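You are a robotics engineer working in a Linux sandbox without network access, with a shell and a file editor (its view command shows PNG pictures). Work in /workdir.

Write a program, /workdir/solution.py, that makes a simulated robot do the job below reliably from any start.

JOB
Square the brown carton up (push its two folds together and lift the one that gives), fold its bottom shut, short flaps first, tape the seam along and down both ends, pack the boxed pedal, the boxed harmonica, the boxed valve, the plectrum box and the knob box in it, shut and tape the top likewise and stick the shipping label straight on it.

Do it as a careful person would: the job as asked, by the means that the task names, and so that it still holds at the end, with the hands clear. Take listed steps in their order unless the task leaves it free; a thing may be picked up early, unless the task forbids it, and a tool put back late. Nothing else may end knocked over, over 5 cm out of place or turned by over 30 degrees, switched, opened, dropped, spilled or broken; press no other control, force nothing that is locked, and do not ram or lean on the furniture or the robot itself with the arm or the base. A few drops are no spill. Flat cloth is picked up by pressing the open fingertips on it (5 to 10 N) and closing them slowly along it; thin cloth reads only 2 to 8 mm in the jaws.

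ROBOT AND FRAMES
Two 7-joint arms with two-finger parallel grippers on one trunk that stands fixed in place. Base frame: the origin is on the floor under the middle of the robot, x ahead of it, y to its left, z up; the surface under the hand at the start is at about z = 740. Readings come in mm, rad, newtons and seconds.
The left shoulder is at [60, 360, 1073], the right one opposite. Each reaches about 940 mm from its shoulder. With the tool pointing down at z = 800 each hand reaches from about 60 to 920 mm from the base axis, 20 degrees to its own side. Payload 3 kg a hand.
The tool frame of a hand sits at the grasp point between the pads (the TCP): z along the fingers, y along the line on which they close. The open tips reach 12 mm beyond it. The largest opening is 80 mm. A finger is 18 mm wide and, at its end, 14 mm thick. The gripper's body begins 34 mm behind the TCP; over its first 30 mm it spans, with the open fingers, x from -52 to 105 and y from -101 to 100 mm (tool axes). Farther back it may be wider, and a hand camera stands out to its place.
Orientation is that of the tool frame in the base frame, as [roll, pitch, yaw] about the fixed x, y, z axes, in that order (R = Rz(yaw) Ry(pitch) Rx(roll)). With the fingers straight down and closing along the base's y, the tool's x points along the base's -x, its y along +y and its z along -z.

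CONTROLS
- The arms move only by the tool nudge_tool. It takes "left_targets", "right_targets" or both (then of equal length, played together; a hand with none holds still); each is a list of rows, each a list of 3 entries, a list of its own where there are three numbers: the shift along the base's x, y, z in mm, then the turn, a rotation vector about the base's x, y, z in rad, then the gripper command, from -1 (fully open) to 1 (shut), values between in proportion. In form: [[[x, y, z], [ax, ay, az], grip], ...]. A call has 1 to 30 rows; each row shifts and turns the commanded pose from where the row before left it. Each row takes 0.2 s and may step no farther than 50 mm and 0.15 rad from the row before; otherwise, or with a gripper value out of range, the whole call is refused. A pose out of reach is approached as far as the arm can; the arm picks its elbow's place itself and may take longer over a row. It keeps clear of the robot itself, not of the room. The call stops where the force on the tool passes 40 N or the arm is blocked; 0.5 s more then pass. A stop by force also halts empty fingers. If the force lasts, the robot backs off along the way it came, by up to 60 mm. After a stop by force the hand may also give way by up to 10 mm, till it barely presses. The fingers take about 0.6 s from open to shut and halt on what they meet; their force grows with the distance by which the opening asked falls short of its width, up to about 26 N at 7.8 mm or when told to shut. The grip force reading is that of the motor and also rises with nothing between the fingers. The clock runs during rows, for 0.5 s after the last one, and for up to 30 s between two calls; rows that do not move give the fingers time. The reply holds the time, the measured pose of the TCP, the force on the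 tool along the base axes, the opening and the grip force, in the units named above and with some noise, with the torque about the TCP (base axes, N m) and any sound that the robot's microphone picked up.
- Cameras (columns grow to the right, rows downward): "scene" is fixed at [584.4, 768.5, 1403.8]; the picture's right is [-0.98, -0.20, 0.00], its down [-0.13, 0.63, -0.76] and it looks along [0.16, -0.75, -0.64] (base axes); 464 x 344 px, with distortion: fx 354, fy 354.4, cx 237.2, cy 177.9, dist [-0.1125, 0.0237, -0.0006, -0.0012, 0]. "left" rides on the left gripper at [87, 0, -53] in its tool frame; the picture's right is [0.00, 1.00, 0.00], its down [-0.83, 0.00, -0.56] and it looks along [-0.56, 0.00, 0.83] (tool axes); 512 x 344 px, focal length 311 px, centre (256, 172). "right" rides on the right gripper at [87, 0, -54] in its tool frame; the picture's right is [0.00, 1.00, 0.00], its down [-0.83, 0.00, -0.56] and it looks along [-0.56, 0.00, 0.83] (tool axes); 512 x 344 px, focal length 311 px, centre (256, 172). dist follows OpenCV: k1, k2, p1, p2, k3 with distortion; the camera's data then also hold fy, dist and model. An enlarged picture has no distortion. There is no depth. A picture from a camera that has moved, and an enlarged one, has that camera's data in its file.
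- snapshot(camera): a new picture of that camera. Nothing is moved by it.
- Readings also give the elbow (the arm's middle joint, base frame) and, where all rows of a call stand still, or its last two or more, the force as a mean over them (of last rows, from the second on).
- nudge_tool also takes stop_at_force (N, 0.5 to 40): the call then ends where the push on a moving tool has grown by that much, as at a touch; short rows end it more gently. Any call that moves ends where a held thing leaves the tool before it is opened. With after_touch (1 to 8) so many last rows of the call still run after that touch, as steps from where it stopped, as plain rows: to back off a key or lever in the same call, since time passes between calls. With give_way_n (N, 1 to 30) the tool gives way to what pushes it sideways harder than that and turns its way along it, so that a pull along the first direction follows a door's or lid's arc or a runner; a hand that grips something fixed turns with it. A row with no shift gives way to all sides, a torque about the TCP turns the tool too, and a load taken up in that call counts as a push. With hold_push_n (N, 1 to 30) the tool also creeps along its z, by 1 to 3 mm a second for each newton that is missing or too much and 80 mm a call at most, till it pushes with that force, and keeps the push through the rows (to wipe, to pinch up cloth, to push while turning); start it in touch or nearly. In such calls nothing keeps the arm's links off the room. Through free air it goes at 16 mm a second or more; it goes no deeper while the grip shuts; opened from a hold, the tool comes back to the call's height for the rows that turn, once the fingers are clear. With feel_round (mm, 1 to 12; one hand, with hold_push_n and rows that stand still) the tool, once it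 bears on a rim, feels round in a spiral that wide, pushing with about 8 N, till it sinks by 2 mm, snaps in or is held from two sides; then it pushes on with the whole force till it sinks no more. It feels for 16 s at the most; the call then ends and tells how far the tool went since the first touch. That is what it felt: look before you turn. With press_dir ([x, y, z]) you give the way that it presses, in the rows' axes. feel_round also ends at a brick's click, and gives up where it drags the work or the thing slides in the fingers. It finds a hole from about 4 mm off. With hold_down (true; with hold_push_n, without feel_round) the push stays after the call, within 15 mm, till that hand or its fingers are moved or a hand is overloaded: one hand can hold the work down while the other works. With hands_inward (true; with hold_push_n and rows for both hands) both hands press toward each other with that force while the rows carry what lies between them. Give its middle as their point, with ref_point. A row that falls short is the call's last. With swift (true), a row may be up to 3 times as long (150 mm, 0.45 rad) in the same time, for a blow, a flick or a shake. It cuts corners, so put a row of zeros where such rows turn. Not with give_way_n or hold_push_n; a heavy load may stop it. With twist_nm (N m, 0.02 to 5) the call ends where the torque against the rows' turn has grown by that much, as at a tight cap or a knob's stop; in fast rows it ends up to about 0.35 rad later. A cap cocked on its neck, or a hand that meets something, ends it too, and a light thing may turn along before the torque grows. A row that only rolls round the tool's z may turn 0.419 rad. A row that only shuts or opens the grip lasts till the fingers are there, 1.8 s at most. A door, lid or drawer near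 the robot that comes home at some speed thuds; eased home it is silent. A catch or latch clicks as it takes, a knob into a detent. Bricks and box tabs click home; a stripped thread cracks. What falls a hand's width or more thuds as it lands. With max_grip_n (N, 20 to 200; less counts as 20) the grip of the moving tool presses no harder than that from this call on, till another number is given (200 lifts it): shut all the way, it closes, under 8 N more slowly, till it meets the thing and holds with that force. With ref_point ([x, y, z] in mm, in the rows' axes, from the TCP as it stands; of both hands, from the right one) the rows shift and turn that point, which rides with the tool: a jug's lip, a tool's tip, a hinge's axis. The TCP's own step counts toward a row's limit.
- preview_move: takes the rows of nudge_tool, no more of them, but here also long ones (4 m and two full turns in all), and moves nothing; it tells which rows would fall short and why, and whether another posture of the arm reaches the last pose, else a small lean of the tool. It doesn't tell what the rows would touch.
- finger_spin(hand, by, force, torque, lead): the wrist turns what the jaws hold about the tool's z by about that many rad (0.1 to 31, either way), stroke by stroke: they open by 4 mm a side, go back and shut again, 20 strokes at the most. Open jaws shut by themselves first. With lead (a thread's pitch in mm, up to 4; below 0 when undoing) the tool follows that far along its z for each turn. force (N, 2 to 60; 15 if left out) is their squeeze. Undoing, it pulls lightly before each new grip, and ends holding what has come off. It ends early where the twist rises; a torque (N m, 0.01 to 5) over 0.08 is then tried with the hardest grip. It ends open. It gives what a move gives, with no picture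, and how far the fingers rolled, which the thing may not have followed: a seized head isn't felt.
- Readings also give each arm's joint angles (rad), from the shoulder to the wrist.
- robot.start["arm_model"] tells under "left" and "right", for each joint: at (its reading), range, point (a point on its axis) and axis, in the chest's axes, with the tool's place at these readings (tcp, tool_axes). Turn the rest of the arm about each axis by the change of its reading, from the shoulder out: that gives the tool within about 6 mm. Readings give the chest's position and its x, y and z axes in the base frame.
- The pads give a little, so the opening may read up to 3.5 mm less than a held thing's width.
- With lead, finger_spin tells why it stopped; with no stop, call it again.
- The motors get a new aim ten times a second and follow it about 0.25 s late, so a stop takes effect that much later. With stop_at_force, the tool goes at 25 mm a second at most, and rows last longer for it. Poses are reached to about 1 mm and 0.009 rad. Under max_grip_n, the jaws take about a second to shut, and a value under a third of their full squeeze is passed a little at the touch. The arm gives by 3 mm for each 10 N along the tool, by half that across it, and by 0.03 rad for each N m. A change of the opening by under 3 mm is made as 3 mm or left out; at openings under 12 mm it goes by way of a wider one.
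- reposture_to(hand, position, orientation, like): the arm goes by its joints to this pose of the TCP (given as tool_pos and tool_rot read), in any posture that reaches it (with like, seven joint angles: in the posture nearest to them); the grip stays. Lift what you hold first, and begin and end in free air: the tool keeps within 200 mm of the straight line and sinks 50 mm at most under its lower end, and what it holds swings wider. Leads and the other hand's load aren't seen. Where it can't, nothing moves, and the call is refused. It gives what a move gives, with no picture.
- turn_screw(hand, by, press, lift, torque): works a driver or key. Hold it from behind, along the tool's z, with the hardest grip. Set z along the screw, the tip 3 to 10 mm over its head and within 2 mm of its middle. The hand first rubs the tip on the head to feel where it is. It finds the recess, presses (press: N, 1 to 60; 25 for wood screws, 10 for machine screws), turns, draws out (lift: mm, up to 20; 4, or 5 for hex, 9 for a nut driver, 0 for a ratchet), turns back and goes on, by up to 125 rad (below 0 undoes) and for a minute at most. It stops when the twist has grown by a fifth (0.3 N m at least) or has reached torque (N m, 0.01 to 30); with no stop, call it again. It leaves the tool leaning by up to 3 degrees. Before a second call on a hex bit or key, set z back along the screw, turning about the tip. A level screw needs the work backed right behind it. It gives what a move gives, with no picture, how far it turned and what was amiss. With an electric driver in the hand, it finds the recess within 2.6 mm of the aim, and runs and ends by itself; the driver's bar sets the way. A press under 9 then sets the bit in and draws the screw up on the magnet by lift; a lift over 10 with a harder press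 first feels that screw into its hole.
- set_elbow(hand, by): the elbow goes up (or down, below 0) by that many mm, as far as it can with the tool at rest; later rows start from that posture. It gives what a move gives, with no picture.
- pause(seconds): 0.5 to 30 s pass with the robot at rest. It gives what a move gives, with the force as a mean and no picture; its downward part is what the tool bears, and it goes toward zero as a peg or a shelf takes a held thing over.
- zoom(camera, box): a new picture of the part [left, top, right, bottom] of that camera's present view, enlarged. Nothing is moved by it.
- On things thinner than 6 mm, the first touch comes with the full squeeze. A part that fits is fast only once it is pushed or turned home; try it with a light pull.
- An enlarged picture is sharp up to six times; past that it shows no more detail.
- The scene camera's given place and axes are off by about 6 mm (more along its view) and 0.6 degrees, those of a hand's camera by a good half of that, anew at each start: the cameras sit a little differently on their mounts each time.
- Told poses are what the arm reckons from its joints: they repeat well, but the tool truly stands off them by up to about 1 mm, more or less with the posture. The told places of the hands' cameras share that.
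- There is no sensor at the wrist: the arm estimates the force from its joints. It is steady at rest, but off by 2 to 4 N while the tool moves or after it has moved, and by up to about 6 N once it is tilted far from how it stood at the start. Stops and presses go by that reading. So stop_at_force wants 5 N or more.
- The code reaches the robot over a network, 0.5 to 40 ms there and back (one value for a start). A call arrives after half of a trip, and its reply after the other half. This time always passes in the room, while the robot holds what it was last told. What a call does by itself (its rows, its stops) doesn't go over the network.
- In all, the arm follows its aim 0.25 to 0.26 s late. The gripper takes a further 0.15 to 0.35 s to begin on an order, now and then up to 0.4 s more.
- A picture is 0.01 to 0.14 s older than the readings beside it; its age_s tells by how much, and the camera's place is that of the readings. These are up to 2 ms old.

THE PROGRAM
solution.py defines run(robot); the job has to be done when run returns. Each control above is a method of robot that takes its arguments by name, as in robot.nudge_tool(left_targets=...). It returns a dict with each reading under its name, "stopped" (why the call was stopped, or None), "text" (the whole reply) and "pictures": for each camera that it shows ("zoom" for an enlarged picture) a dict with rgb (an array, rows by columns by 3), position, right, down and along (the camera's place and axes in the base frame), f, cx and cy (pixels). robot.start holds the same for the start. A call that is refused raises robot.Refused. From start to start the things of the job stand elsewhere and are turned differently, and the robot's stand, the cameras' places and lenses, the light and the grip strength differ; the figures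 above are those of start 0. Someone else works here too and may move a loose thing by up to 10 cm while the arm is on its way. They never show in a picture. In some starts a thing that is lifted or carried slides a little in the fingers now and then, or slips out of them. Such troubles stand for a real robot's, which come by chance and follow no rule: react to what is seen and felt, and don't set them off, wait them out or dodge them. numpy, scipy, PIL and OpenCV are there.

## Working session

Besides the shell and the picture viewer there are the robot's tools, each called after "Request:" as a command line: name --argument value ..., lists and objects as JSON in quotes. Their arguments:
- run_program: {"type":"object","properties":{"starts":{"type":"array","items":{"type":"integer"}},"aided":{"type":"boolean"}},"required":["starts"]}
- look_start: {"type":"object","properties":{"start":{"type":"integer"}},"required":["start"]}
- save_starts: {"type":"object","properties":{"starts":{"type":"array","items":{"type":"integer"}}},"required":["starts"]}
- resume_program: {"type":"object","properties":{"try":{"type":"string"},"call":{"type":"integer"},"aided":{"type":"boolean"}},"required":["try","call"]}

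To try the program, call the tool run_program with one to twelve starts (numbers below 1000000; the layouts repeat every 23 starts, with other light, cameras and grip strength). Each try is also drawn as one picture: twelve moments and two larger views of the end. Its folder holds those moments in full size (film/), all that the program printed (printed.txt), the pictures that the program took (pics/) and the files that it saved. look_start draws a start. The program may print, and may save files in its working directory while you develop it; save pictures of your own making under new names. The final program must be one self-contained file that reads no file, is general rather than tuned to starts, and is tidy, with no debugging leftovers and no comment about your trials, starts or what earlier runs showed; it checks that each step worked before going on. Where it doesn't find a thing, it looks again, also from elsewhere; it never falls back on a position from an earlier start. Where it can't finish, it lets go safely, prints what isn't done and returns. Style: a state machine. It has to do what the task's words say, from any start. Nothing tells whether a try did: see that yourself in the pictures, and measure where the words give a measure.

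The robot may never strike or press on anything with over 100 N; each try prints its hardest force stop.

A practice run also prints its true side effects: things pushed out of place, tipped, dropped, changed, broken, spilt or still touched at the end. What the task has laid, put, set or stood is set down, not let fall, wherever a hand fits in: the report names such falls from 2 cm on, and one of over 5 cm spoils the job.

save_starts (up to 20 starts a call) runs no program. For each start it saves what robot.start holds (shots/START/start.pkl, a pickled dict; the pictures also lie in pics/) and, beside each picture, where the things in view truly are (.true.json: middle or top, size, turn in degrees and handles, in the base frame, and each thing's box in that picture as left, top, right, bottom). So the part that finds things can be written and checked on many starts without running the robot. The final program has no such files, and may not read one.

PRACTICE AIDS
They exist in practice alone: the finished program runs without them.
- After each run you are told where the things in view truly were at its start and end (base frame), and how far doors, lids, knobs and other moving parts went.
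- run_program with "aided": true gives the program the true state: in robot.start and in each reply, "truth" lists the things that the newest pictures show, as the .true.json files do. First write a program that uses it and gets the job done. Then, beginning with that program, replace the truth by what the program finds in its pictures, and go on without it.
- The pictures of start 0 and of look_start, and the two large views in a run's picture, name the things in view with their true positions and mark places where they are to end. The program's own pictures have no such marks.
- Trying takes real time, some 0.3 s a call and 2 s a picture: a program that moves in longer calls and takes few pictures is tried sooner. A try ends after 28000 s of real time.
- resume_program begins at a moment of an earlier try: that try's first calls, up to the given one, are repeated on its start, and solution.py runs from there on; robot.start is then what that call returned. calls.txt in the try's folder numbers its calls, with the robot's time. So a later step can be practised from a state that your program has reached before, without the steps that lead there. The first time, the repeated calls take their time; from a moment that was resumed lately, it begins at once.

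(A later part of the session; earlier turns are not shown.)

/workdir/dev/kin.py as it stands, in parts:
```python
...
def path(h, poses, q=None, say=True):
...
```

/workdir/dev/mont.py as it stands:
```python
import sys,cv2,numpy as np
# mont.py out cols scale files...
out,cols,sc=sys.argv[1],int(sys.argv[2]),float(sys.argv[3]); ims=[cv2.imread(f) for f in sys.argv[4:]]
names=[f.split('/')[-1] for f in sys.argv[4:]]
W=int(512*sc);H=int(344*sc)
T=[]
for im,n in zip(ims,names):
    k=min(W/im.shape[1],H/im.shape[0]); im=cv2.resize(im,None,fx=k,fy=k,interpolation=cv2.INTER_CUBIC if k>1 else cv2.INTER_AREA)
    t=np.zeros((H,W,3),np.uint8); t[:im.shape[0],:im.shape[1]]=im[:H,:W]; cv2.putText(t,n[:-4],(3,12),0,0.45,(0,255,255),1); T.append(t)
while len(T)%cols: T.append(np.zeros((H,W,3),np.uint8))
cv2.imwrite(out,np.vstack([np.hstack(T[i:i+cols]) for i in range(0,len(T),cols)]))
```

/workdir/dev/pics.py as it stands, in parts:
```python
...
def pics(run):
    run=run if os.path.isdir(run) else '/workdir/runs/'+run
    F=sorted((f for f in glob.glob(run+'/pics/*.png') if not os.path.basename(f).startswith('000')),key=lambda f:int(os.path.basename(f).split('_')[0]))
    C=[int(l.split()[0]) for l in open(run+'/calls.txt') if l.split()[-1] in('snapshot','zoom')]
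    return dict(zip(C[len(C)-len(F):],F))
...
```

```bash
cd /workdir; cat dev/pics.py; python3 dev/pics.py runs/062_start10 2 1.5 271 274 360 363; ls runs/062_start10 runs/062_start10/film; for s in 0 4 6 7 13 14 16 19 12 21; do echo $s $(grep tape_cover runs/062_start$s/log.txt); done
```

```text
"""pictures of a run by call number: pics(run) -> {call: path}; CLI: pics.py run cols scale call call ... -> tmp/m.png"""
import glob, sys, os, json, numpy as np
from PIL import Image
def pics(run):
    run=run if os.path.isdir(run) else '/workdir/runs/'+run
    F=sorted((f for f in glob.glob(run+'/pics/*.png') if not os.path.basename(f).startswith('000')),key=lambda f:int(os.path.basename(f).split('_')[0]))
    C=[int(l.split()[0]) for l in open(run+'/calls.txt') if l.split()[-1] in('snapshot','zoom')]
    return dict(zip(C[len(C)-len(F):],F))
def load(path):
    d={k:np.array(v) if isinstance(v,list) else v for k,v in json.load(open(path[:-3]+'json')).items()}; d['rgb']=np.array(Image.open(path).convert('RGB')); return d
if __name__=='__main__':
    P=pics(sys.argv[1]); os.system('rm -f /workdir/tmp/m.png; python3 /workdir/dev/mont.py /workdir/tmp/m.png %s %s '%tuple(sys.argv[2:4])+' '.join(P[int(c)] for c in sys.argv[4:]))
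runs/062_start10:
calls.txt
film
film.png
log.txt
pics
printed.txt
solution.py
states.txt
trace.txt
vision.txt

runs/062_start10/film:
00_0s.png
01_42s.png
02_71s.png
03_119s.png
04_160s.png
05_228s.png
06_289s.png
07_423s.png
08_523s.png
09_726s.png
10_851s.png
11_962s.png
0 see tape_cover 1.0,1.0,0.0 #279 x2 see tape_cover 1.0,1.0,0.7 #360 x2
4 see tape_cover 1.0,1.0,0.9 #283 x2 see tape_cover 1.0,1.0,1.0 #691 x2
6 see tape_cover 1.0,1.0,0.8 #246 x2 see tape_cover 1.0,1.0,0.8 #612 x2
7 see tape_cover 1.0,1.0,0.9 #262 x2
13 see tape_cover 1.0,1.0,0.8 #273 x2 see tape_cover 1.0,1.0,0.2 #604 x2 see tape_cover 1.0,1.0,0.7 #689 x2
14 see tape_cover 1.0,1.0,1.0 #250 x2 see tape_cover 1.0,1.0,1.0 #621 x2
16 see tape_cover 1.0,1.0,0.7 #258 x2
19 see tape_cover 1.0,1.0,0.9 #258 x2 see tape_cover 1.0,1.0,1.0 #580 x2
12 see tape_cover 1.0,1.0,0.9 #267 x2 see tape_cover 0.0,0.2,0.2 #609 x2 see tape_cover 0.0,0.2,0.2 #674 x2 see tape_cover 0.0,0.2,0.2 #723 x2
21 see tape_cover 1.0,1.0,1.0 #316 x2
```

View /workdir/tmp/m.png

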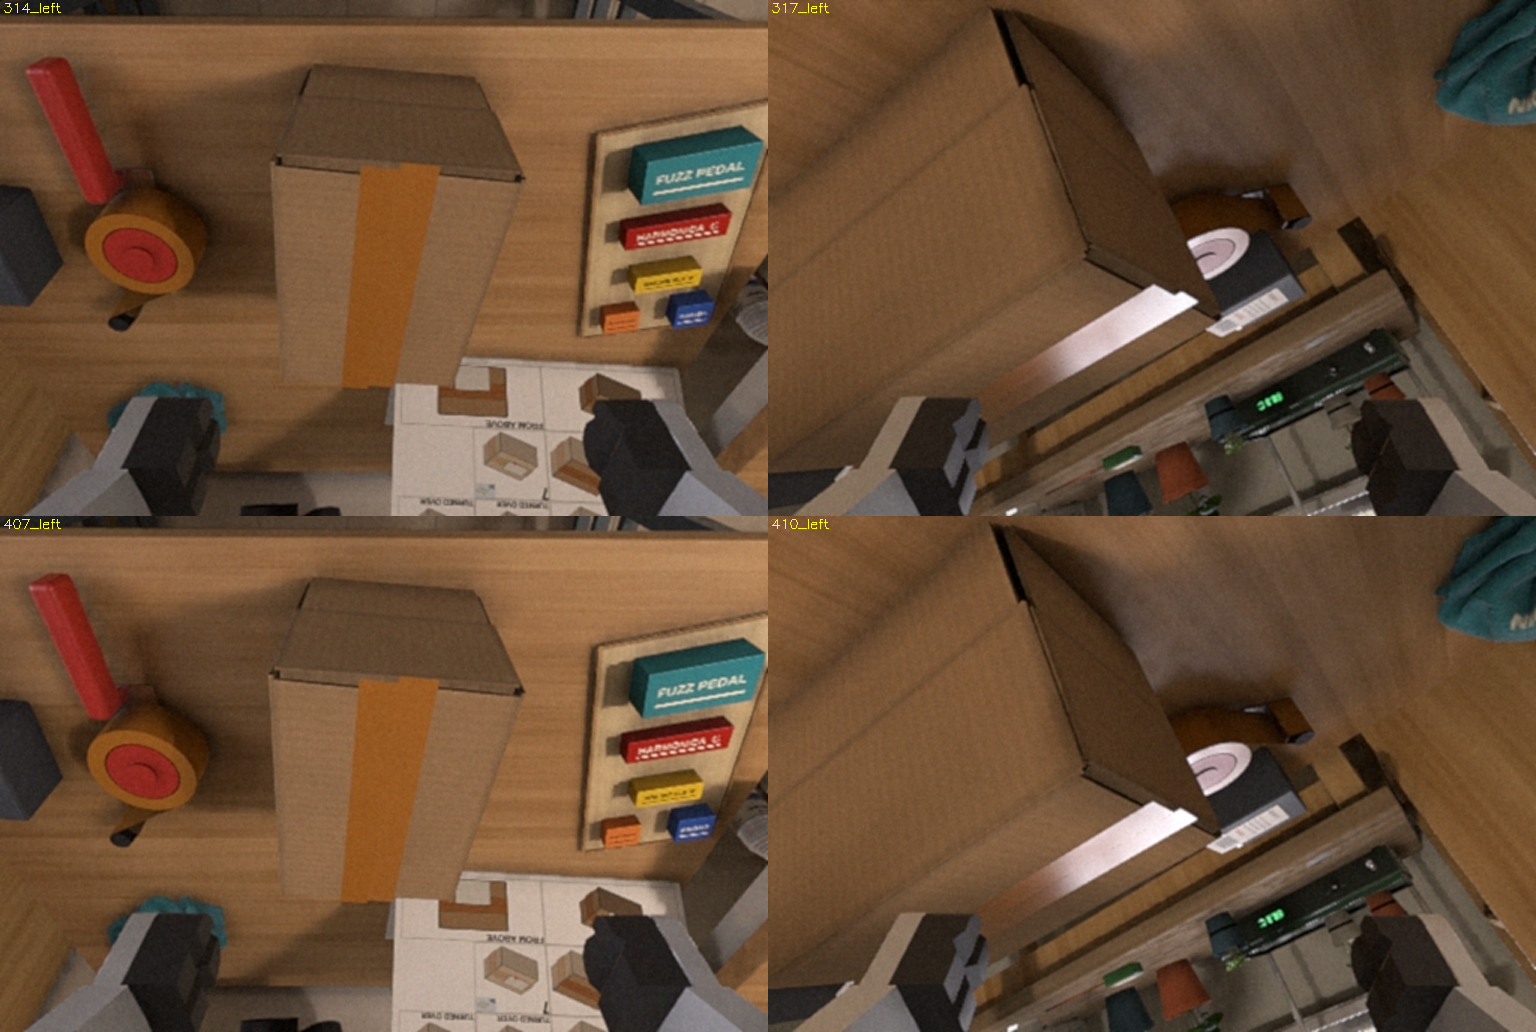

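```bash
cd /workdir; for s in 10 0 13 14 4; do echo "== $s"; grep -E "feel|tape:5(58|60|74)|grasp_gun" runs/062_start$s/trace.txt | sed -E 's/q\[[^]]*\]//g' | awk '{$2="";$4=""; print}' | cut -c1-70 | awk '/grasp_gun/{g=$0; next} {if(g){print g; g=""} print}' | sed -E 's/r\[ */[/; s/  */ /g' | awk '{printf "%s | ", $0} /tape:5/{print ""}' | sed -E 's/feel:[0-9]+ //g' ; echo; done | cut -c1-900
```

```text
== 10
199 grasp_gun:486 [641 -298 772] F[ 1 -2 0] o22.0 | 212 tape:558 [833 -42 1042] F[-1 -1 -5] o22.0 | 
213 [818 -40 1042] F[ 0 2 -5] o22.0 | 214 [812 -40 1042] F[ 3 -1 -4] o22.0 | 215 [811 -40 1042] F[ 4 -1 -4] o22.0 | 216 [810 -39 1042] F[ 3 0 -3] o22.0 | 217 [808 -39 1042] F[ 2 -1 -3] o22.0 | 218 [806 -39 1042] F[ 2 -1 -4] o22.4 | 219 [805 -38 1042] F[ 3 0 -3] o22.4 | 220 [804 -38 1042] F[ 2 1 -4] o22.8 | 221 tape:560 [803 -38 1100] F[ 3 -1 -4] o22.8 | 
223 [792 -36 1126] F[-2 -1 -3] o22.0 | 224 [792 -37 1122] F[ 0 0 -2] o22.0 | 225 [791 -37 1121] F[ 0 1 -2] o22.0 | 226 [792 -36 1120] F[-1 -1 -3] o22.0 | 227 [792 -37 1118] F[-3 -2 -3] o22.0 | 228 [792 -36 1117] F[-2 -2 -3] o22.0 | 229 [792 -37 1115] F[-1 -1 -4] o22.0 | 230 [791 -37 1114] F[-2 -1 -2] o22.0 | 231 [792 -36 1114] F[-2 -2 3] o22.0 | 232 [791 -37 1114] F[ 0 -1 5] o22.0 | 240 [376 9 1017] F[-3 0 -4] o22.0 | 241 [379 8 1016] F[-3 0 -5] o22.0 | 242 [381 8 1017] F[-4 -1 -4] o22.0 | 243 [382 7 1017] F[-4 0 -5] o22.0 | 244 [384 7 1017] F[-4 -1 -5] o22.0 | 245 [384 7 1017] F[-5 0 -5] o22.0 | 246 [385 7 1017] F[-6 0 -5] o22.0 | 247 [387 7 1016] F[-6 -1 -5] o22.4 | 248 [388 7 1016] F[-5 -1 -5] o22.8 | 249 tape:574 [389 7 953] F[-5 -1 -4] o22.8 | 
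287 grasp_gun:486 [647 -299 770] F[-2 -2 1] o22.0 | 300 tape:558 [834 -43 1040] F[-1 -2 -3] o22.0 | 
301 [820 -40 1040] F[-2 0 -2] o22.0 | 302 [814 -40 1040] F[ 2 0 -5] o22.0 | 303 [812 -40 1041] F[ 2 0 -5] o22.0 | 304 [811 -40 1040] F[ 1 0 -5] o22.0 | 305 [810 -40 1041] F[ 1 -1 -6] o22.0 | 306 [808 -39 1040] F[ 3 0 -6] o22.4 | 307 tape:560 [808 -39 1097] F[ 1 0 -6] o22.4 | 
309 [792 -37 1124] F[-4 -1 -2] o22.0 | 310 [792 -38 1121] F[-2 0 -4] o22.0 | 311 [793 -37 1119] F[-2 -1 -3] o22.0 | 312 [792 -37 1118] F[-3 0 -4] o22.0 | 313 [793 -37 1116] F[-2 -1 -5] o22.0 | 314 [793 -38 1115] F[-2 0 -2] o22.0 | 315 [793 -37 1113] F[-2 1 -4] o22.0 | 316 [793 -38 1112] F[ 0 0 -5] o22.0 | 317 [792 -38 1112] F[ 0 0 -1] o22.0 | 318 [793 -37 1112] F[-1 0 2] o22.0 | 319 [793 -37 1111] F[-1 0 6] o22.0 | 327 [377 12 1014] F[-2 -2 -4] o22.0 | 328 [381 11 1013] F[-2 -2 -3] o22.0 | 329 [382 12 1013] F[-2 -2 -3] o22.0 | 330 [384 11 1014] F[-3 -1 -2] o22.0 | 331 [385 11 1013] F[-2 -2 -2] o22.0 | 332 [386 11 1013] F[-3 -1 -4] o22.0 | 333 [388 10 1012] F[-5 -2 -4] o22.0 | 334 [388 10 1013] F[-5 -2 -3] o22.0 | 335 [390 10 1013] F[-6 -1 -4] o22.4 | 336 [392 10 1013] F[-8 0 -4] o22.4 | 337 [393 11 1013] F[-6 0 -3] o22.8 | 338 tape:574 [394 10 949] F[-6 -1 -4] o23.2 | 
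390 grasp_gun:486 [643 -298 770] F[-2 0 0] o22.0 | 403 tape:558 [836 -43 1042] F[-2 -1 2] o22.8 | 
404 [822 -41 1044] F[ 0 -1 3] o22.0 | 405 [815 -41 1044] F[ 0 -1 6] o22.0 | 406 [814 -40 1044] F[ 0 -1 7] o22.0 | 407 [812 -40 1045] F[ 1 -2 6] o22.0 | 408 [811 -40 1044] F[ 2 -1 5] o22.0 | 409 [810 -40 1045] F[ 2 -1 5] o22.0 | 410 [809 -40 1045] F[ 2 -2 4] o22.0 | 411 [807 -39 1045] F[ 1 -2 6] o22.0 | 412 [805 -39 1045] F[ 1 -2 7] o22.0 | 413 [804 -39 1045] F[ 0 -2 6] o22.0 | 414 [802 -39 1045] F[ 1 -1 6] o22.4 | 415 [801 -39 1045] F[ 0 -2 6] o22.4 | 416 [800 -38 1045] F[ 2 -3 6] o22.4 | 417 [798 -38 1045] F[ 2 -1 5] o22.4 | 
== 0
212 grasp_gun:486 [723 -305 770] F[ 0 -1 0] o21.8 | 225 tape:558 [854 -31 1040] F[-2 -1 -7] o21.8 | 
226 [839 -29 1040] F[-2 0 -7] o21.8 | 227 [832 -29 1041] F[ 0 -1 -6] o21.8 | 228 [832 -29 1041] F[ 1 -2 -6] o21.8 | 229 [830 -28 1041] F[ 3 -3 -7] o22.0 | 230 tape:560 [830 -29 1098] F[ 1 -1 -9] o22.0 | 
232 [812 -26 1124] F[-3 0 -6] o21.8 | 233 [812 -26 1122] F[-4 -1 -6] o21.8 | 234 [812 -27 1120] F[-4 0 -5] o21.8 | 235 [812 -26 1118] F[-2 -1 -6] o21.8 | 236 [811 -26 1117] F[-2 -1 -5] o21.8 | 237 [812 -26 1116] F[-3 -2 -7] o21.8 | 238 [812 -26 1114] F[-2 0 -5] o21.8 | 239 [812 -27 1114] F[-2 1 -2] o21.8 | 240 [812 -26 1113] F[-2 0 0] o21.8 | 241 [812 -27 1113] F[-2 0 2] o21.8 | 249 [396 15 1014] F[-3 0 -6] o21.8 | 250 [398 15 1015] F[-2 0 -7] o21.8 | 251 [401 14 1015] F[-3 -2 -8] o21.8 | 252 [402 14 1014] F[-4 -1 -8] o21.8 | 253 [402 14 1015] F[-7 -1 -7] o22.0 | 254 [404 14 1015] F[-7 -1 -7] o22.0 | 255 [405 14 1015] F[-8 0 -8] o22.0 | 256 [407 13 1015] F[-7 0 -8] o22.4 | 257 tape:574 [407 13 951] F[-8 -1 -7] o22.4 | 
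295 grasp_gun:486 [725 -305 771] F[-1 0 -2] o21.8 | 308 tape:558 [852 -34 1042] F[-1 -1 -7] o21.8 | 
309 [839 -33 1041] F[-1 -2 -7] o21.8 | 310 [833 -33 1042] F[ 3 -1 -7] o22.0 | 311 [832 -32 1042] F[ 4 -1 -8] o22.0 | 312 tape:560 [832 -32 1100] F[ 0 -1 -9] o22.0 | 
314 [811 -29 1125] F[-2 -1 -7] o21.8 | 315 [812 -29 1122] F[-2 -2 -6] o21.8 | 316 [812 -30 1120] F[-1 0 -6] o21.8 | 317 [811 -30 1120] F[-2 0 -7] o21.8 | 318 [812 -30 1118] F[-1 0 -6] o21.8 | 319 [811 -29 1117] F[-1 -2 -6] o21.8 | 320 [811 -30 1114] F[-1 -1 -6] o21.8 | 321 [811 -29 1114] F[-1 0 -3] o21.8 | 322 [812 -29 1114] F[-1 0 1] o21.8 | 330 [395 12 1018] F[-2 0 -7] o21.8 | 331 [398 11 1018] F[-2 0 -8] o21.8 | 332 [400 11 1018] F[-3 0 -7] o21.8 | 333 [401 11 1018] F[-2 0 -7] o21.8 | 334 [403 11 1018] F[-4 0 -8] o21.8 | 335 [404 11 1018] F[-6 0 -8] o21.8 | 336 [404 11 1018] F[-7 0 -7] o22.0 | 337 [405 11 1018] F[-8 0 -7] o22.0 | 338 tape:574 [406 10 954] F[-4 0 -6] o22.0 | 

== 13
208 grasp_gun:486 [758 -325 771] F[-2 0 -1] o21.8 | 221 tape:558 [855 -45 1041] F[ 1 -1 -7] o21.8 | 
222 [841 -43 1042] F[ 1 0 -6] o21.8 | 223 [834 -42 1042] F[ 3 1 -7] o21.8 | 224 [833 -42 1042] F[ 4 1 -8] o21.8 | 225 [832 -42 1042] F[ 5 0 -7] o21.8 | 226 [831 -42 1042] F[ 4 1 -7] o21.8 | 227 [830 -42 1043] F[ 6 1 -7] o21.8 | 228 [828 -42 1042] F[ 6 0 -6] o21.8 | 229 [828 -43 1042] F[ 6 0 -6] o22.0 | 230 tape:560 [827 -43 1099] F[ 6 0 -8] o22.0 | 
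232 [814 -40 1125] F[-1 1 -6] o21.8 | 233 [814 -39 1122] F[ 1 1 -6] o21.8 | 234 [814 -40 1121] F[ 0 2 -6] o21.8 | 235 [813 -40 1120] F[ 2 1 -5] o21.8 | 236 [813 -40 1118] F[ 2 1 -5] o21.8 | 237 [813 -40 1116] F[ 2 1 -6] o21.8 | 238 [813 -40 1116] F[ 2 2 -2] o21.8 | 239 [813 -40 1115] F[1 1 1] o21.8 | 247 [397 2 1020] F[ 0 0 -6] o21.8 | 248 [400 2 1020] F[-1 1 -7] o21.8 | 249 [401 2 1020] F[-3 1 -6] o21.8 | 250 [402 1 1019] F[-6 2 -6] o21.8 | 251 tape:574 [402 2 955] F[-4 2 -8] o21.8 | 
541 grasp_gun:486 [762 -323 773] F[-2 0 -2] o21.8 | 554 tape:558 [836 -43 970] F[ 0 0 -6] o21.8 | 
555 [822 -41 971] F[-2 2 -6] o21.8 | 556 [816 -40 972] F[ 3 1 -5] o21.8 | 557 tape:560 [816 -41 1029] F[ 1 2 -6] o21.8 | 
559 [794 -39 1055] F[-1 1 -4] o21.8 | 560 [794 -38 1051] F[ 0 2 -6] o21.8 | 561 [794 -38 1050] F[ 0 2 -6] o21.8 | 562 [794 -38 1049] F[ 0 2 -6] o21.8 | 563 [794 -38 1047] F[-1 2 -5] o21.8 | 564 [794 -38 1045] F[-1 2 -5] o21.8 | 565 [794 -38 1044] F[ 0 3 -7] o21.8 | 566 [794 -38 1042] F[ 0 2 -7] o21.8 | 567 [795 -38 1041] F[-1 0 -1] o21.8 | 568 [794 -38 1041] F[0 0 2] o21.8 | 569 [794 -38 1041] F[1 0 4] o21.8 | 577 [379 3 943] F[ 1 1 -8] o21.8 | 578 [382 3 944] F[ 0 2 -7] o21.8 | 579 [383 3 943] F[-2 2 -6] o21.8 | 580 [384 3 944] F[-4 2 -6] o21.8 | 581 [384 2 943] F[-5 2 -7] o21.8 | 582 tape:574 [385 3 879] F[-5 1 -4] o21.8 | 
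621 grasp_gun:486 [763 -320 771] F[ 0 1 -2] o21.8 | 634 tape:558 [837 -43 966] F[ 1 1 -7] o21.8 | 
635 [824 -41 967] F[ 0 1 -6] o21.8 | 636 [818 -41 967] F[ 2 2 -4] o21.8 | 637 [817 -41 968] F[ 2 2 -5] o21.8 | 638 [816 -41 968] F[ 3 2 -5] o21.8 | 639 [814 -41 967] F[ 5 2 -6] o21.8 | 640 tape:560 [814 -41 1025] F[ 4 2 -7] o21.8 | 
642 [796 -38 1050] F[-1 2 -7] o21.8 | 643 [796 -38 1048] F[ 0 1 -6] o21.8 | 644 [796 -38 1046] F[ 0 1 -6] o21.8 | 645 [796 -38 1044] F[ 0 2 -6] o21.8 | 646 [796 -38 1043] F[ 0 1 -6] o21.8 | 647 [796 -38 1042] F[ 0 2 -5] o21.8 | 648 [796 -38 1041] F[1 3 0] o21.8 | 656 [377 4 944] F[-1 2 -8] o21.8 | 657 [380 3 944] F[ 1 1 -8] o21.8 | 658 [381 3 944] F[ 1 2 -6] o21.8 | 659 [383 3 944] F[ 2 1 -5] o21.8 | 660 [384 3 944] F[ 1 1 -6] o21.8 | 661 [386 2 944] F[ 0 2 -6] o21.8 | 662 [386 3 943] F[-2 1 -6] o21.8 | 663 [387 2 944] F[-4 2 -6] o21.8 | 664 [388 2 944] F[-4 2 -6] o21.8 | 665 [389 3 943] F[-6 2 -5] o21.8 | 666 [391 2 942] F[-8 1 -6] o21.8 | 667 tape:574 [391 2 880] F[-6 2 -6] o21.8 | 

== 14
181 grasp_gun:486 [678 -306 773] F[1 0 2] o22.0 | 194 tape:558 [832 -32 1043] F[ 3 0 -5] o22.0 | 
195 [818 -30 1043] F[ 4 1 -4] o22.0 | 196 [812 -30 1044] F[ 8 1 -3] o22.0 | 197 [811 -30 1044] F[ 9 1 -4] o22.0 | 198 tape:560 [811 -30 1101] F[ 7 0 -2] o22.0 | 
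200 [790 -28 1127] F[ 3 2 -2] o22.0 | 201 [790 -28 1124] F[ 4 2 -2] o22.0 | 202 [790 -28 1122] F[ 4 2 -2] o22.0 | 203 [790 -28 1120] F[ 3 2 -2] o22.0 | 204 [791 -27 1119] F[ 3 2 -2] o22.0 | 205 [790 -27 1118] F[ 3 2 -2] o22.0 | 206 [791 -28 1116] F[ 4 2 -2] o22.0 | 207 [790 -28 1115] F[ 4 2 -2] o22.0 | 208 [791 -27 1114] F[4 2 1] o22.0 | 209 [790 -28 1114] F[4 2 5] o22.0 | 210 [790 -28 1114] F[4 2 6] o22.0 | 218 [374 16 1016] F[ 2 2 -4] o22.0 | 219 [377 16 1016] F[ 2 1 -4] o22.0 | 220 [379 15 1017] F[ 2 1 -5] o22.0 | 221 [380 16 1016] F[ 1 1 -5] o22.0 | 222 [382 15 1017] F[ 2 1 -5] o22.0 | 223 [384 16 1016] F[-1 0 -6] o22.0 | 224 [384 15 1017] F[-2 1 -6] o22.0 | 225 [386 15 1016] F[-3 1 -6] o22.0 | 226 [387 15 1017] F[-2 1 -6] o22.3 | 227 [388 15 1017] F[-4 0 -5] o22.3 | 228 tape:574 [388 15 953] F[-3 1 -2] o22.3 | 
546 grasp_gun:486 [676 -305 772] F[1 1 1] o22.0 | 559 tape:558 [834 -34 969] F[ 3 0 -4] o22.0 | 
560 [820 -32 968] F[ 2 0 -2] o22.0 | 561 [814 -32 970] F[ 5 0 -1] o22.0 | 562 [813 -32 970] F[ 6 1 -2] o22.0 | 563 [812 -32 969] F[ 7 1 -2] o22.0 | 564 [810 -32 970] F[ 8 1 -1] o22.0 | 565 tape:560 [810 -32 1027] F[ 6 0 -2] o22.0 | 
567 [792 -30 1052] F[ 2 1 -3] o22.0 | 568 [792 -29 1050] F[ 3 1 -2] o22.0 | 569 [792 -30 1048] F[ 2 1 -2] o22.0 | 570 [792 -29 1047] F[ 2 0 -2] o22.0 | 571 [792 -30 1045] F[ 2 1 -2] o22.0 | 572 [792 -30 1044] F[ 2 1 -2] o22.0 | 573 [792 -29 1042] F[ 2 1 -2] o22.0 | 574 [792 -29 1040] F[ 1 1 -2] o22.0 | 575 [792 -29 1039] F[ 2 0 -2] o22.0 | 576 [792 -29 1039] F[2 0 2] o22.0 | 577 [792 -29 1039] F[2 0 5] o22.0 | 585 [376 7 942] F[ 4 1 -3] o22.0 | 586 [379 7 942] F[ 4 1 -3] o22.0 | 587 [381 7 942] F[ 4 0 -3] o22.0 | 588 [382 6 943] F[ 3 0 -3] o22.0 | 589 [383 6 942] F[ 2 1 -3] o22.0 | 590 [384 6 942] F[ 0 1 -2] o22.0 | 591 [385 6 942] F[-2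 1 -2] o22.0 | 592 [386 6 943] F[-3 1 -2] o22.0 | 593 tape:574 [386 6 879] F[ 1 1 -4] o22.0 | 

== 4
212 grasp_gun:486 [681 -175 770] F[-1 -1 0] o21.8 | 225 tape:558 [841 16 1040] F[-1 0 -6] o21.8 | 
226 [828 17 1041] F[ 0 1 -8] o21.8 | 227 [820 17 1041] F[ 0 1 -6] o21.8 | 228 [819 18 1041] F[ 1 1 -7] o21.8 | 229 [818 18 1041] F[ 1 1 -6] o21.8 | 230 [817 18 1042] F[ 3 1 -8] o21.8 | 231 [816 18 1042] F[ 4 2 -7] o21.8 | 232 [815 18 1042] F[ 4 2 -6] o21.8 | 233 [814 18 1042] F[ 5 0 -5] o21.8 | 234 tape:560 [813 18 1100] F[ 2 0 -6] o21.8 | 
236 [800 20 1125] F[-2 0 -6] o21.8 | 237 [800 19 1122] F[-2 0 -5] o21.8 | 238 [800 19 1120] F[-1 0 -5] o21.8 | 239 [800 20 1118] F[ 1 0 -6] o21.8 | 240 [800 20 1117] F[ 0 1 -6] o21.8 | 241 [800 20 1116] F[-1 2 -7] o21.8 | 242 [800 19 1114] F[-1 0 -7] o21.8 | 243 [800 19 1112] F[-1 0 -8] o21.8 | 244 [800 20 1111] F[ 0 0 -6] o21.8 | 245 [800 20 1110] F[ 0 2 -4] o21.8 | 246 [800 19 1110] F[ 0 0 -2] o21.8 | 247 [800 19 1110] F[1 0 3] o21.8 | 255 [386 55 1013] F[-3 1 -6] o21.8 | 256 [390 54 1013] F[-4 1 -6] o21.8 | 257 [390 55 1014] F[-5 0 -6] o21.8 | 258 [392 54 1013] F[-6 1 -7] o21.8 | 259 [392 55 1013] F[-7 1 -7] o21.8 | 260 [394 55 1013] F[-10 1 -6] o21.8 | 261 tape:574 [393 55 949] F[-7 2 -5] o21.8 | 
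621 grasp_gun:486 [684 -178 771] F[ 0 0 -2] o21.8 | 634 tape:558 [832 12 967] F[ 0 0 -6] o21.8 | 
635 [819 14 968] F[ 0 1 -8] o21.8 | 636 [812 15 968] F[ 0 1 -6] o21.8 | 637 [811 15 968] F[ 2 0 -7] o21.8 | 638 [810 15 968] F[ 3 2 -7] o21.8 | 639 [809 15 968] F[ 2 1 -7] o21.8 | 640 [808 15 968] F[ 3 0 -7] o21.8 | 641 [806 14 967] F[ 4 0 -6] o21.8 | 642 tape:560 [806 16 1026] F[ 3 1 -5] o22.1 | 
644 [791 18 1051] F[-2 2 -5] o21.8 | 645 [791 18 1048] F[-3 1 -5] o21.8 | 646 [791 18 1047] F[-2 3 -6] o21.8 | 647 [791 17 1046] F[-1 2 -6] o21.8 | 648 [791 18 1044] F[-1 1 -6] o21.8 | 649 [791 18 1042] F[-2 1 -4] o21.8 | 650 [791 17 1041] F[-2 1 -6] o21.8 | 651 [791 17 1040] F[-2 0 -6] o21.8 | 652 [791 18 1038] F[-2 -1 -6] o21.8 | 653 [791 18 1037] F[-1 -1 -5] o21.8 | 654 [791 17 1037] F[-1 1 0] o21.8 | 655 [791 17 1037] F[-1 0 1] o21.8 | 656 [791 17 1037] F[0 0 3] o21.8 | 664 [381 72 941] F[-1 3 -8] o21.8 | 665 [383 72 942] F[-1 2 -8] o21.8 | 666 [384 71 941] F[-5 2 -6] o21.8 | 667 [385 71 941] F[-6 2 -6] o21.8 | 668 [386 71 942] F[-7 3 -5] o21.8 | 669 tape:574 [386 71 877] F[-5 1 -5] o21.8 | 
```

```bash
cd /workdir; sed -n 190,202p runs/062_start10/calls.txt; python3 - <<'E'
import sys; sys.path.insert(0,'dev')
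from pics import *
P=pics('runs/062_start10'); print([c for c in P if 185<c<210])
E
python3 dev/pics.py runs/062_start10 2 2 193 196; ls start0; ls shots | head -30
```

```text
190 462.2 s nudge_tool
191 465.5 s nudge_tool
192 466.6 s nudge_tool
193 466.6 s snapshot
194 471.1 s nudge_tool
195 472.2 s nudge_tool
196 472.3 s snapshot
197 473.6 s nudge_tool
198 476.4 s nudge_tool
199 478.5 s nudge_tool
200 480.2 s nudge_tool
201 481.7 s nudge_tool
202 485.4 s nudge_tool
[186, 189, 193, 196, 205, 208]
pics
0
1
10
11
12
13
14
15
16
17
18
19
2
20
21
22
23
24
25
26
27
28
29
3
30
31
32
33
34
35
```

View /workdir/tmp/m.png

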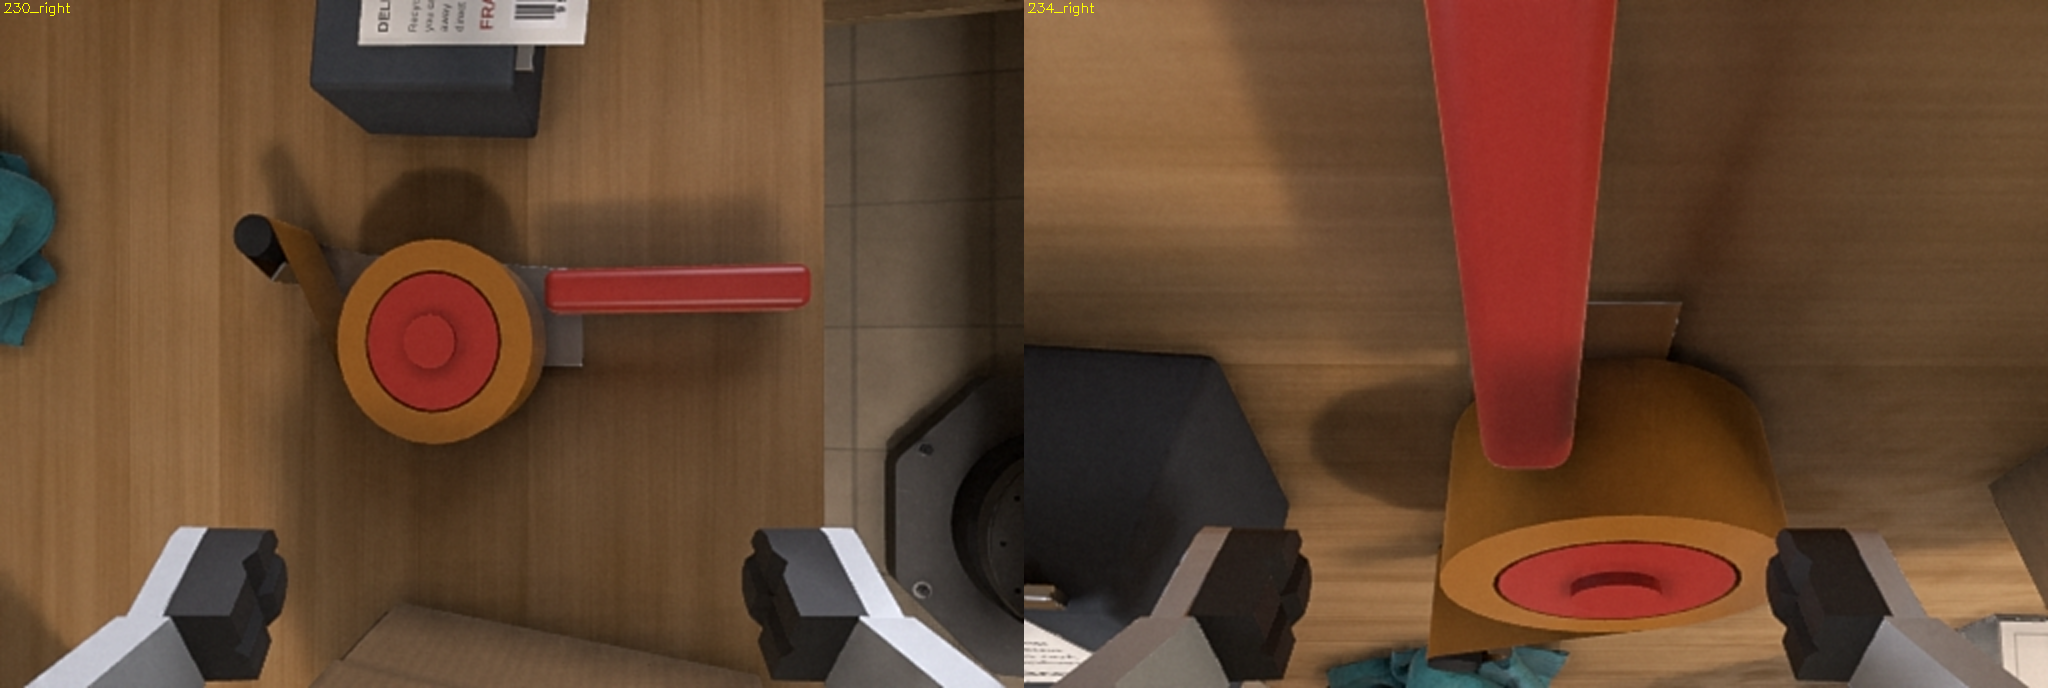

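```bash
cd /workdir; for s in 7 21; do echo "== $s"; grep -n -B3 -A12 "SETBACK.*return_gun" runs/062_start$s/log.txt | cut -c1-200; grep -B3 -A4 "left the tool" runs/062_start$s/trace.txt | sed -E 's/q\[[^]]*\]//g' | cut -c1-330; done; python3 - <<'E'
import sys; sys.path.insert(0,'dev')
from pics import *
P=pics('runs/062_start7'); print([c for c in P if 580<c<640])
E
```

```text
== 7
84-[535] 1190s tape
85-     see carton  658,-24,-7.6,90,91,42,46,1.7  #538 x2
86-[583] 1289s return_gun
87:SETBACK [584] return_gun: stopped in row 11 (right hand): the held thing left the tool; the commanded pose is now the measured one
88-[585] 1295s tidy_gun
89-     see gun  FAIL true 854,-247,-160 BAD #588 x4
90-SETBACK [597] tidy_gun: the tape gun is not to be seen lying on the table
91-[598] 1312s tidy_gun
92-     see gun  FAIL true 854,-247,-160 BAD #601 x4
93-SETBACK [610] tidy_gun: the tape gun is not to be seen lying on the table
94-[611] 1330s tidy_gun
95-     see gun  FAIL true 854,-247,-160 BAD #614 x4
96-SETBACK [623] tidy_gun: the tape gun is not to be seen lying on the table
97-[624] 1347s tidy_gun
98-     see gun  FAIL true 854,-247,-160 BAD #627 x4
99-SETBACK [636] tidy_gun: the tape gun is not to be seen lying on the table
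581 1285s tape:583 nud l[ 500  420 1080] F[-2 -3 -1] o79.9  
582 1287s tape:583 rep l[ 500  420 1080] F[-3  0 -1] o79.9  r[340  17 931] F[ 2  1 -2] o22.0  
583 1289s tape:584 nud r[ 390   11 1074] F[ 3  0 -2] o21.8  
584 1292s return_gun:594 nud r[ 696 -283 1125] F[3 1 2] o0.0  stopped in row 11 (right hand): the held thing left the tool; the commanded pose is now the measured
585 1295s recover:139 nud r[ 499 -421 1081] F[-1  0  2] o79.7  
586 1299s tidy_gun:500 nud r[ 629 -288 1012] F[-1  0  0] o79.7  
587 1300s tidy_gun:500 nud r[ 629 -289 1012] F[-1  0 -1] o79.7  
589 1302s tidy_gun:500 nud r[ 598 -289 1159] F[0 0 0] o79.7  
== 21
34-[195] 475s tape
35-     see carton  661,-74,-5.9,86,90,48,48,-1.9 err -2.7,0.0,0.1,-4.8,1.4,0.3,0.4,-0.1  #198 x2
36-[244] 577s return_gun
37:SETBACK [247] return_gun: stopped in row 6 (right hand): the held thing left the tool; the commanded pose is now the measured one
38-[249] 590s tidy_gun
39-     see gun  731,-411,-4.7 err 0.3,-3.4,-0.7  #252 x1
40-[263] 615s tidy_gun
41-     see gun  764,-386,-6.2 err 0.4,-2.7,-0.2  #266 x1
42-[266] 620s take_gun
43-     see gun  764,-386,-6.4 err 0.1,-2.7,-0.4  #269 x2
44-[281] 645s tape
45-     see carton  FAIL true 664,-75,-6.0,91,90,90,90,-1.9 BAD #284 x6
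46-SETBACK [299] tape: the carton is not to be seen as it should stand
47-[300] 679s return_gun
48-[307] 695s check_tape
49-     see carton  662,-74,-6.3,90,90,90,90,-1.6  #310 x2
244 577s tape:584 nud r[ 393  -50 1146] F[  0  -2 -12] o22.1  
245 580s return_gun:594 nud r[ 709 -333 1169] F[ -2  -3 -10] o21.9  
246 584s return_gun:595 nud r[ 682 -405 1064] F[-2  1 -5] o21.9  
247 585s release_gun:492 nud r[ 683 -406  937] F[-2  1 -2] o0.0  stopped in row 6 (right hand): the held thing left the tool; the commanded pose is now the measured 
248 587s back_off:128 nud r[ 678 -406 1012] F[ 0  1 -2] o0.0  
249 590s recover:139 nud r[ 500 -420 1080] F[ 0  0 -1] o79.6  
250 593s tidy_gun:500 nud r[ 674 -343 1012] F[-3  1  0] o79.6  
251 595s tidy_gun:500 nud r[ 674 -343 1012] F[-1  1  0] o79.6  
[588, 591, 594, 597, 601, 604, 607, 610, 614, 617, 620, 623, 627, 630, 633, 636]
```

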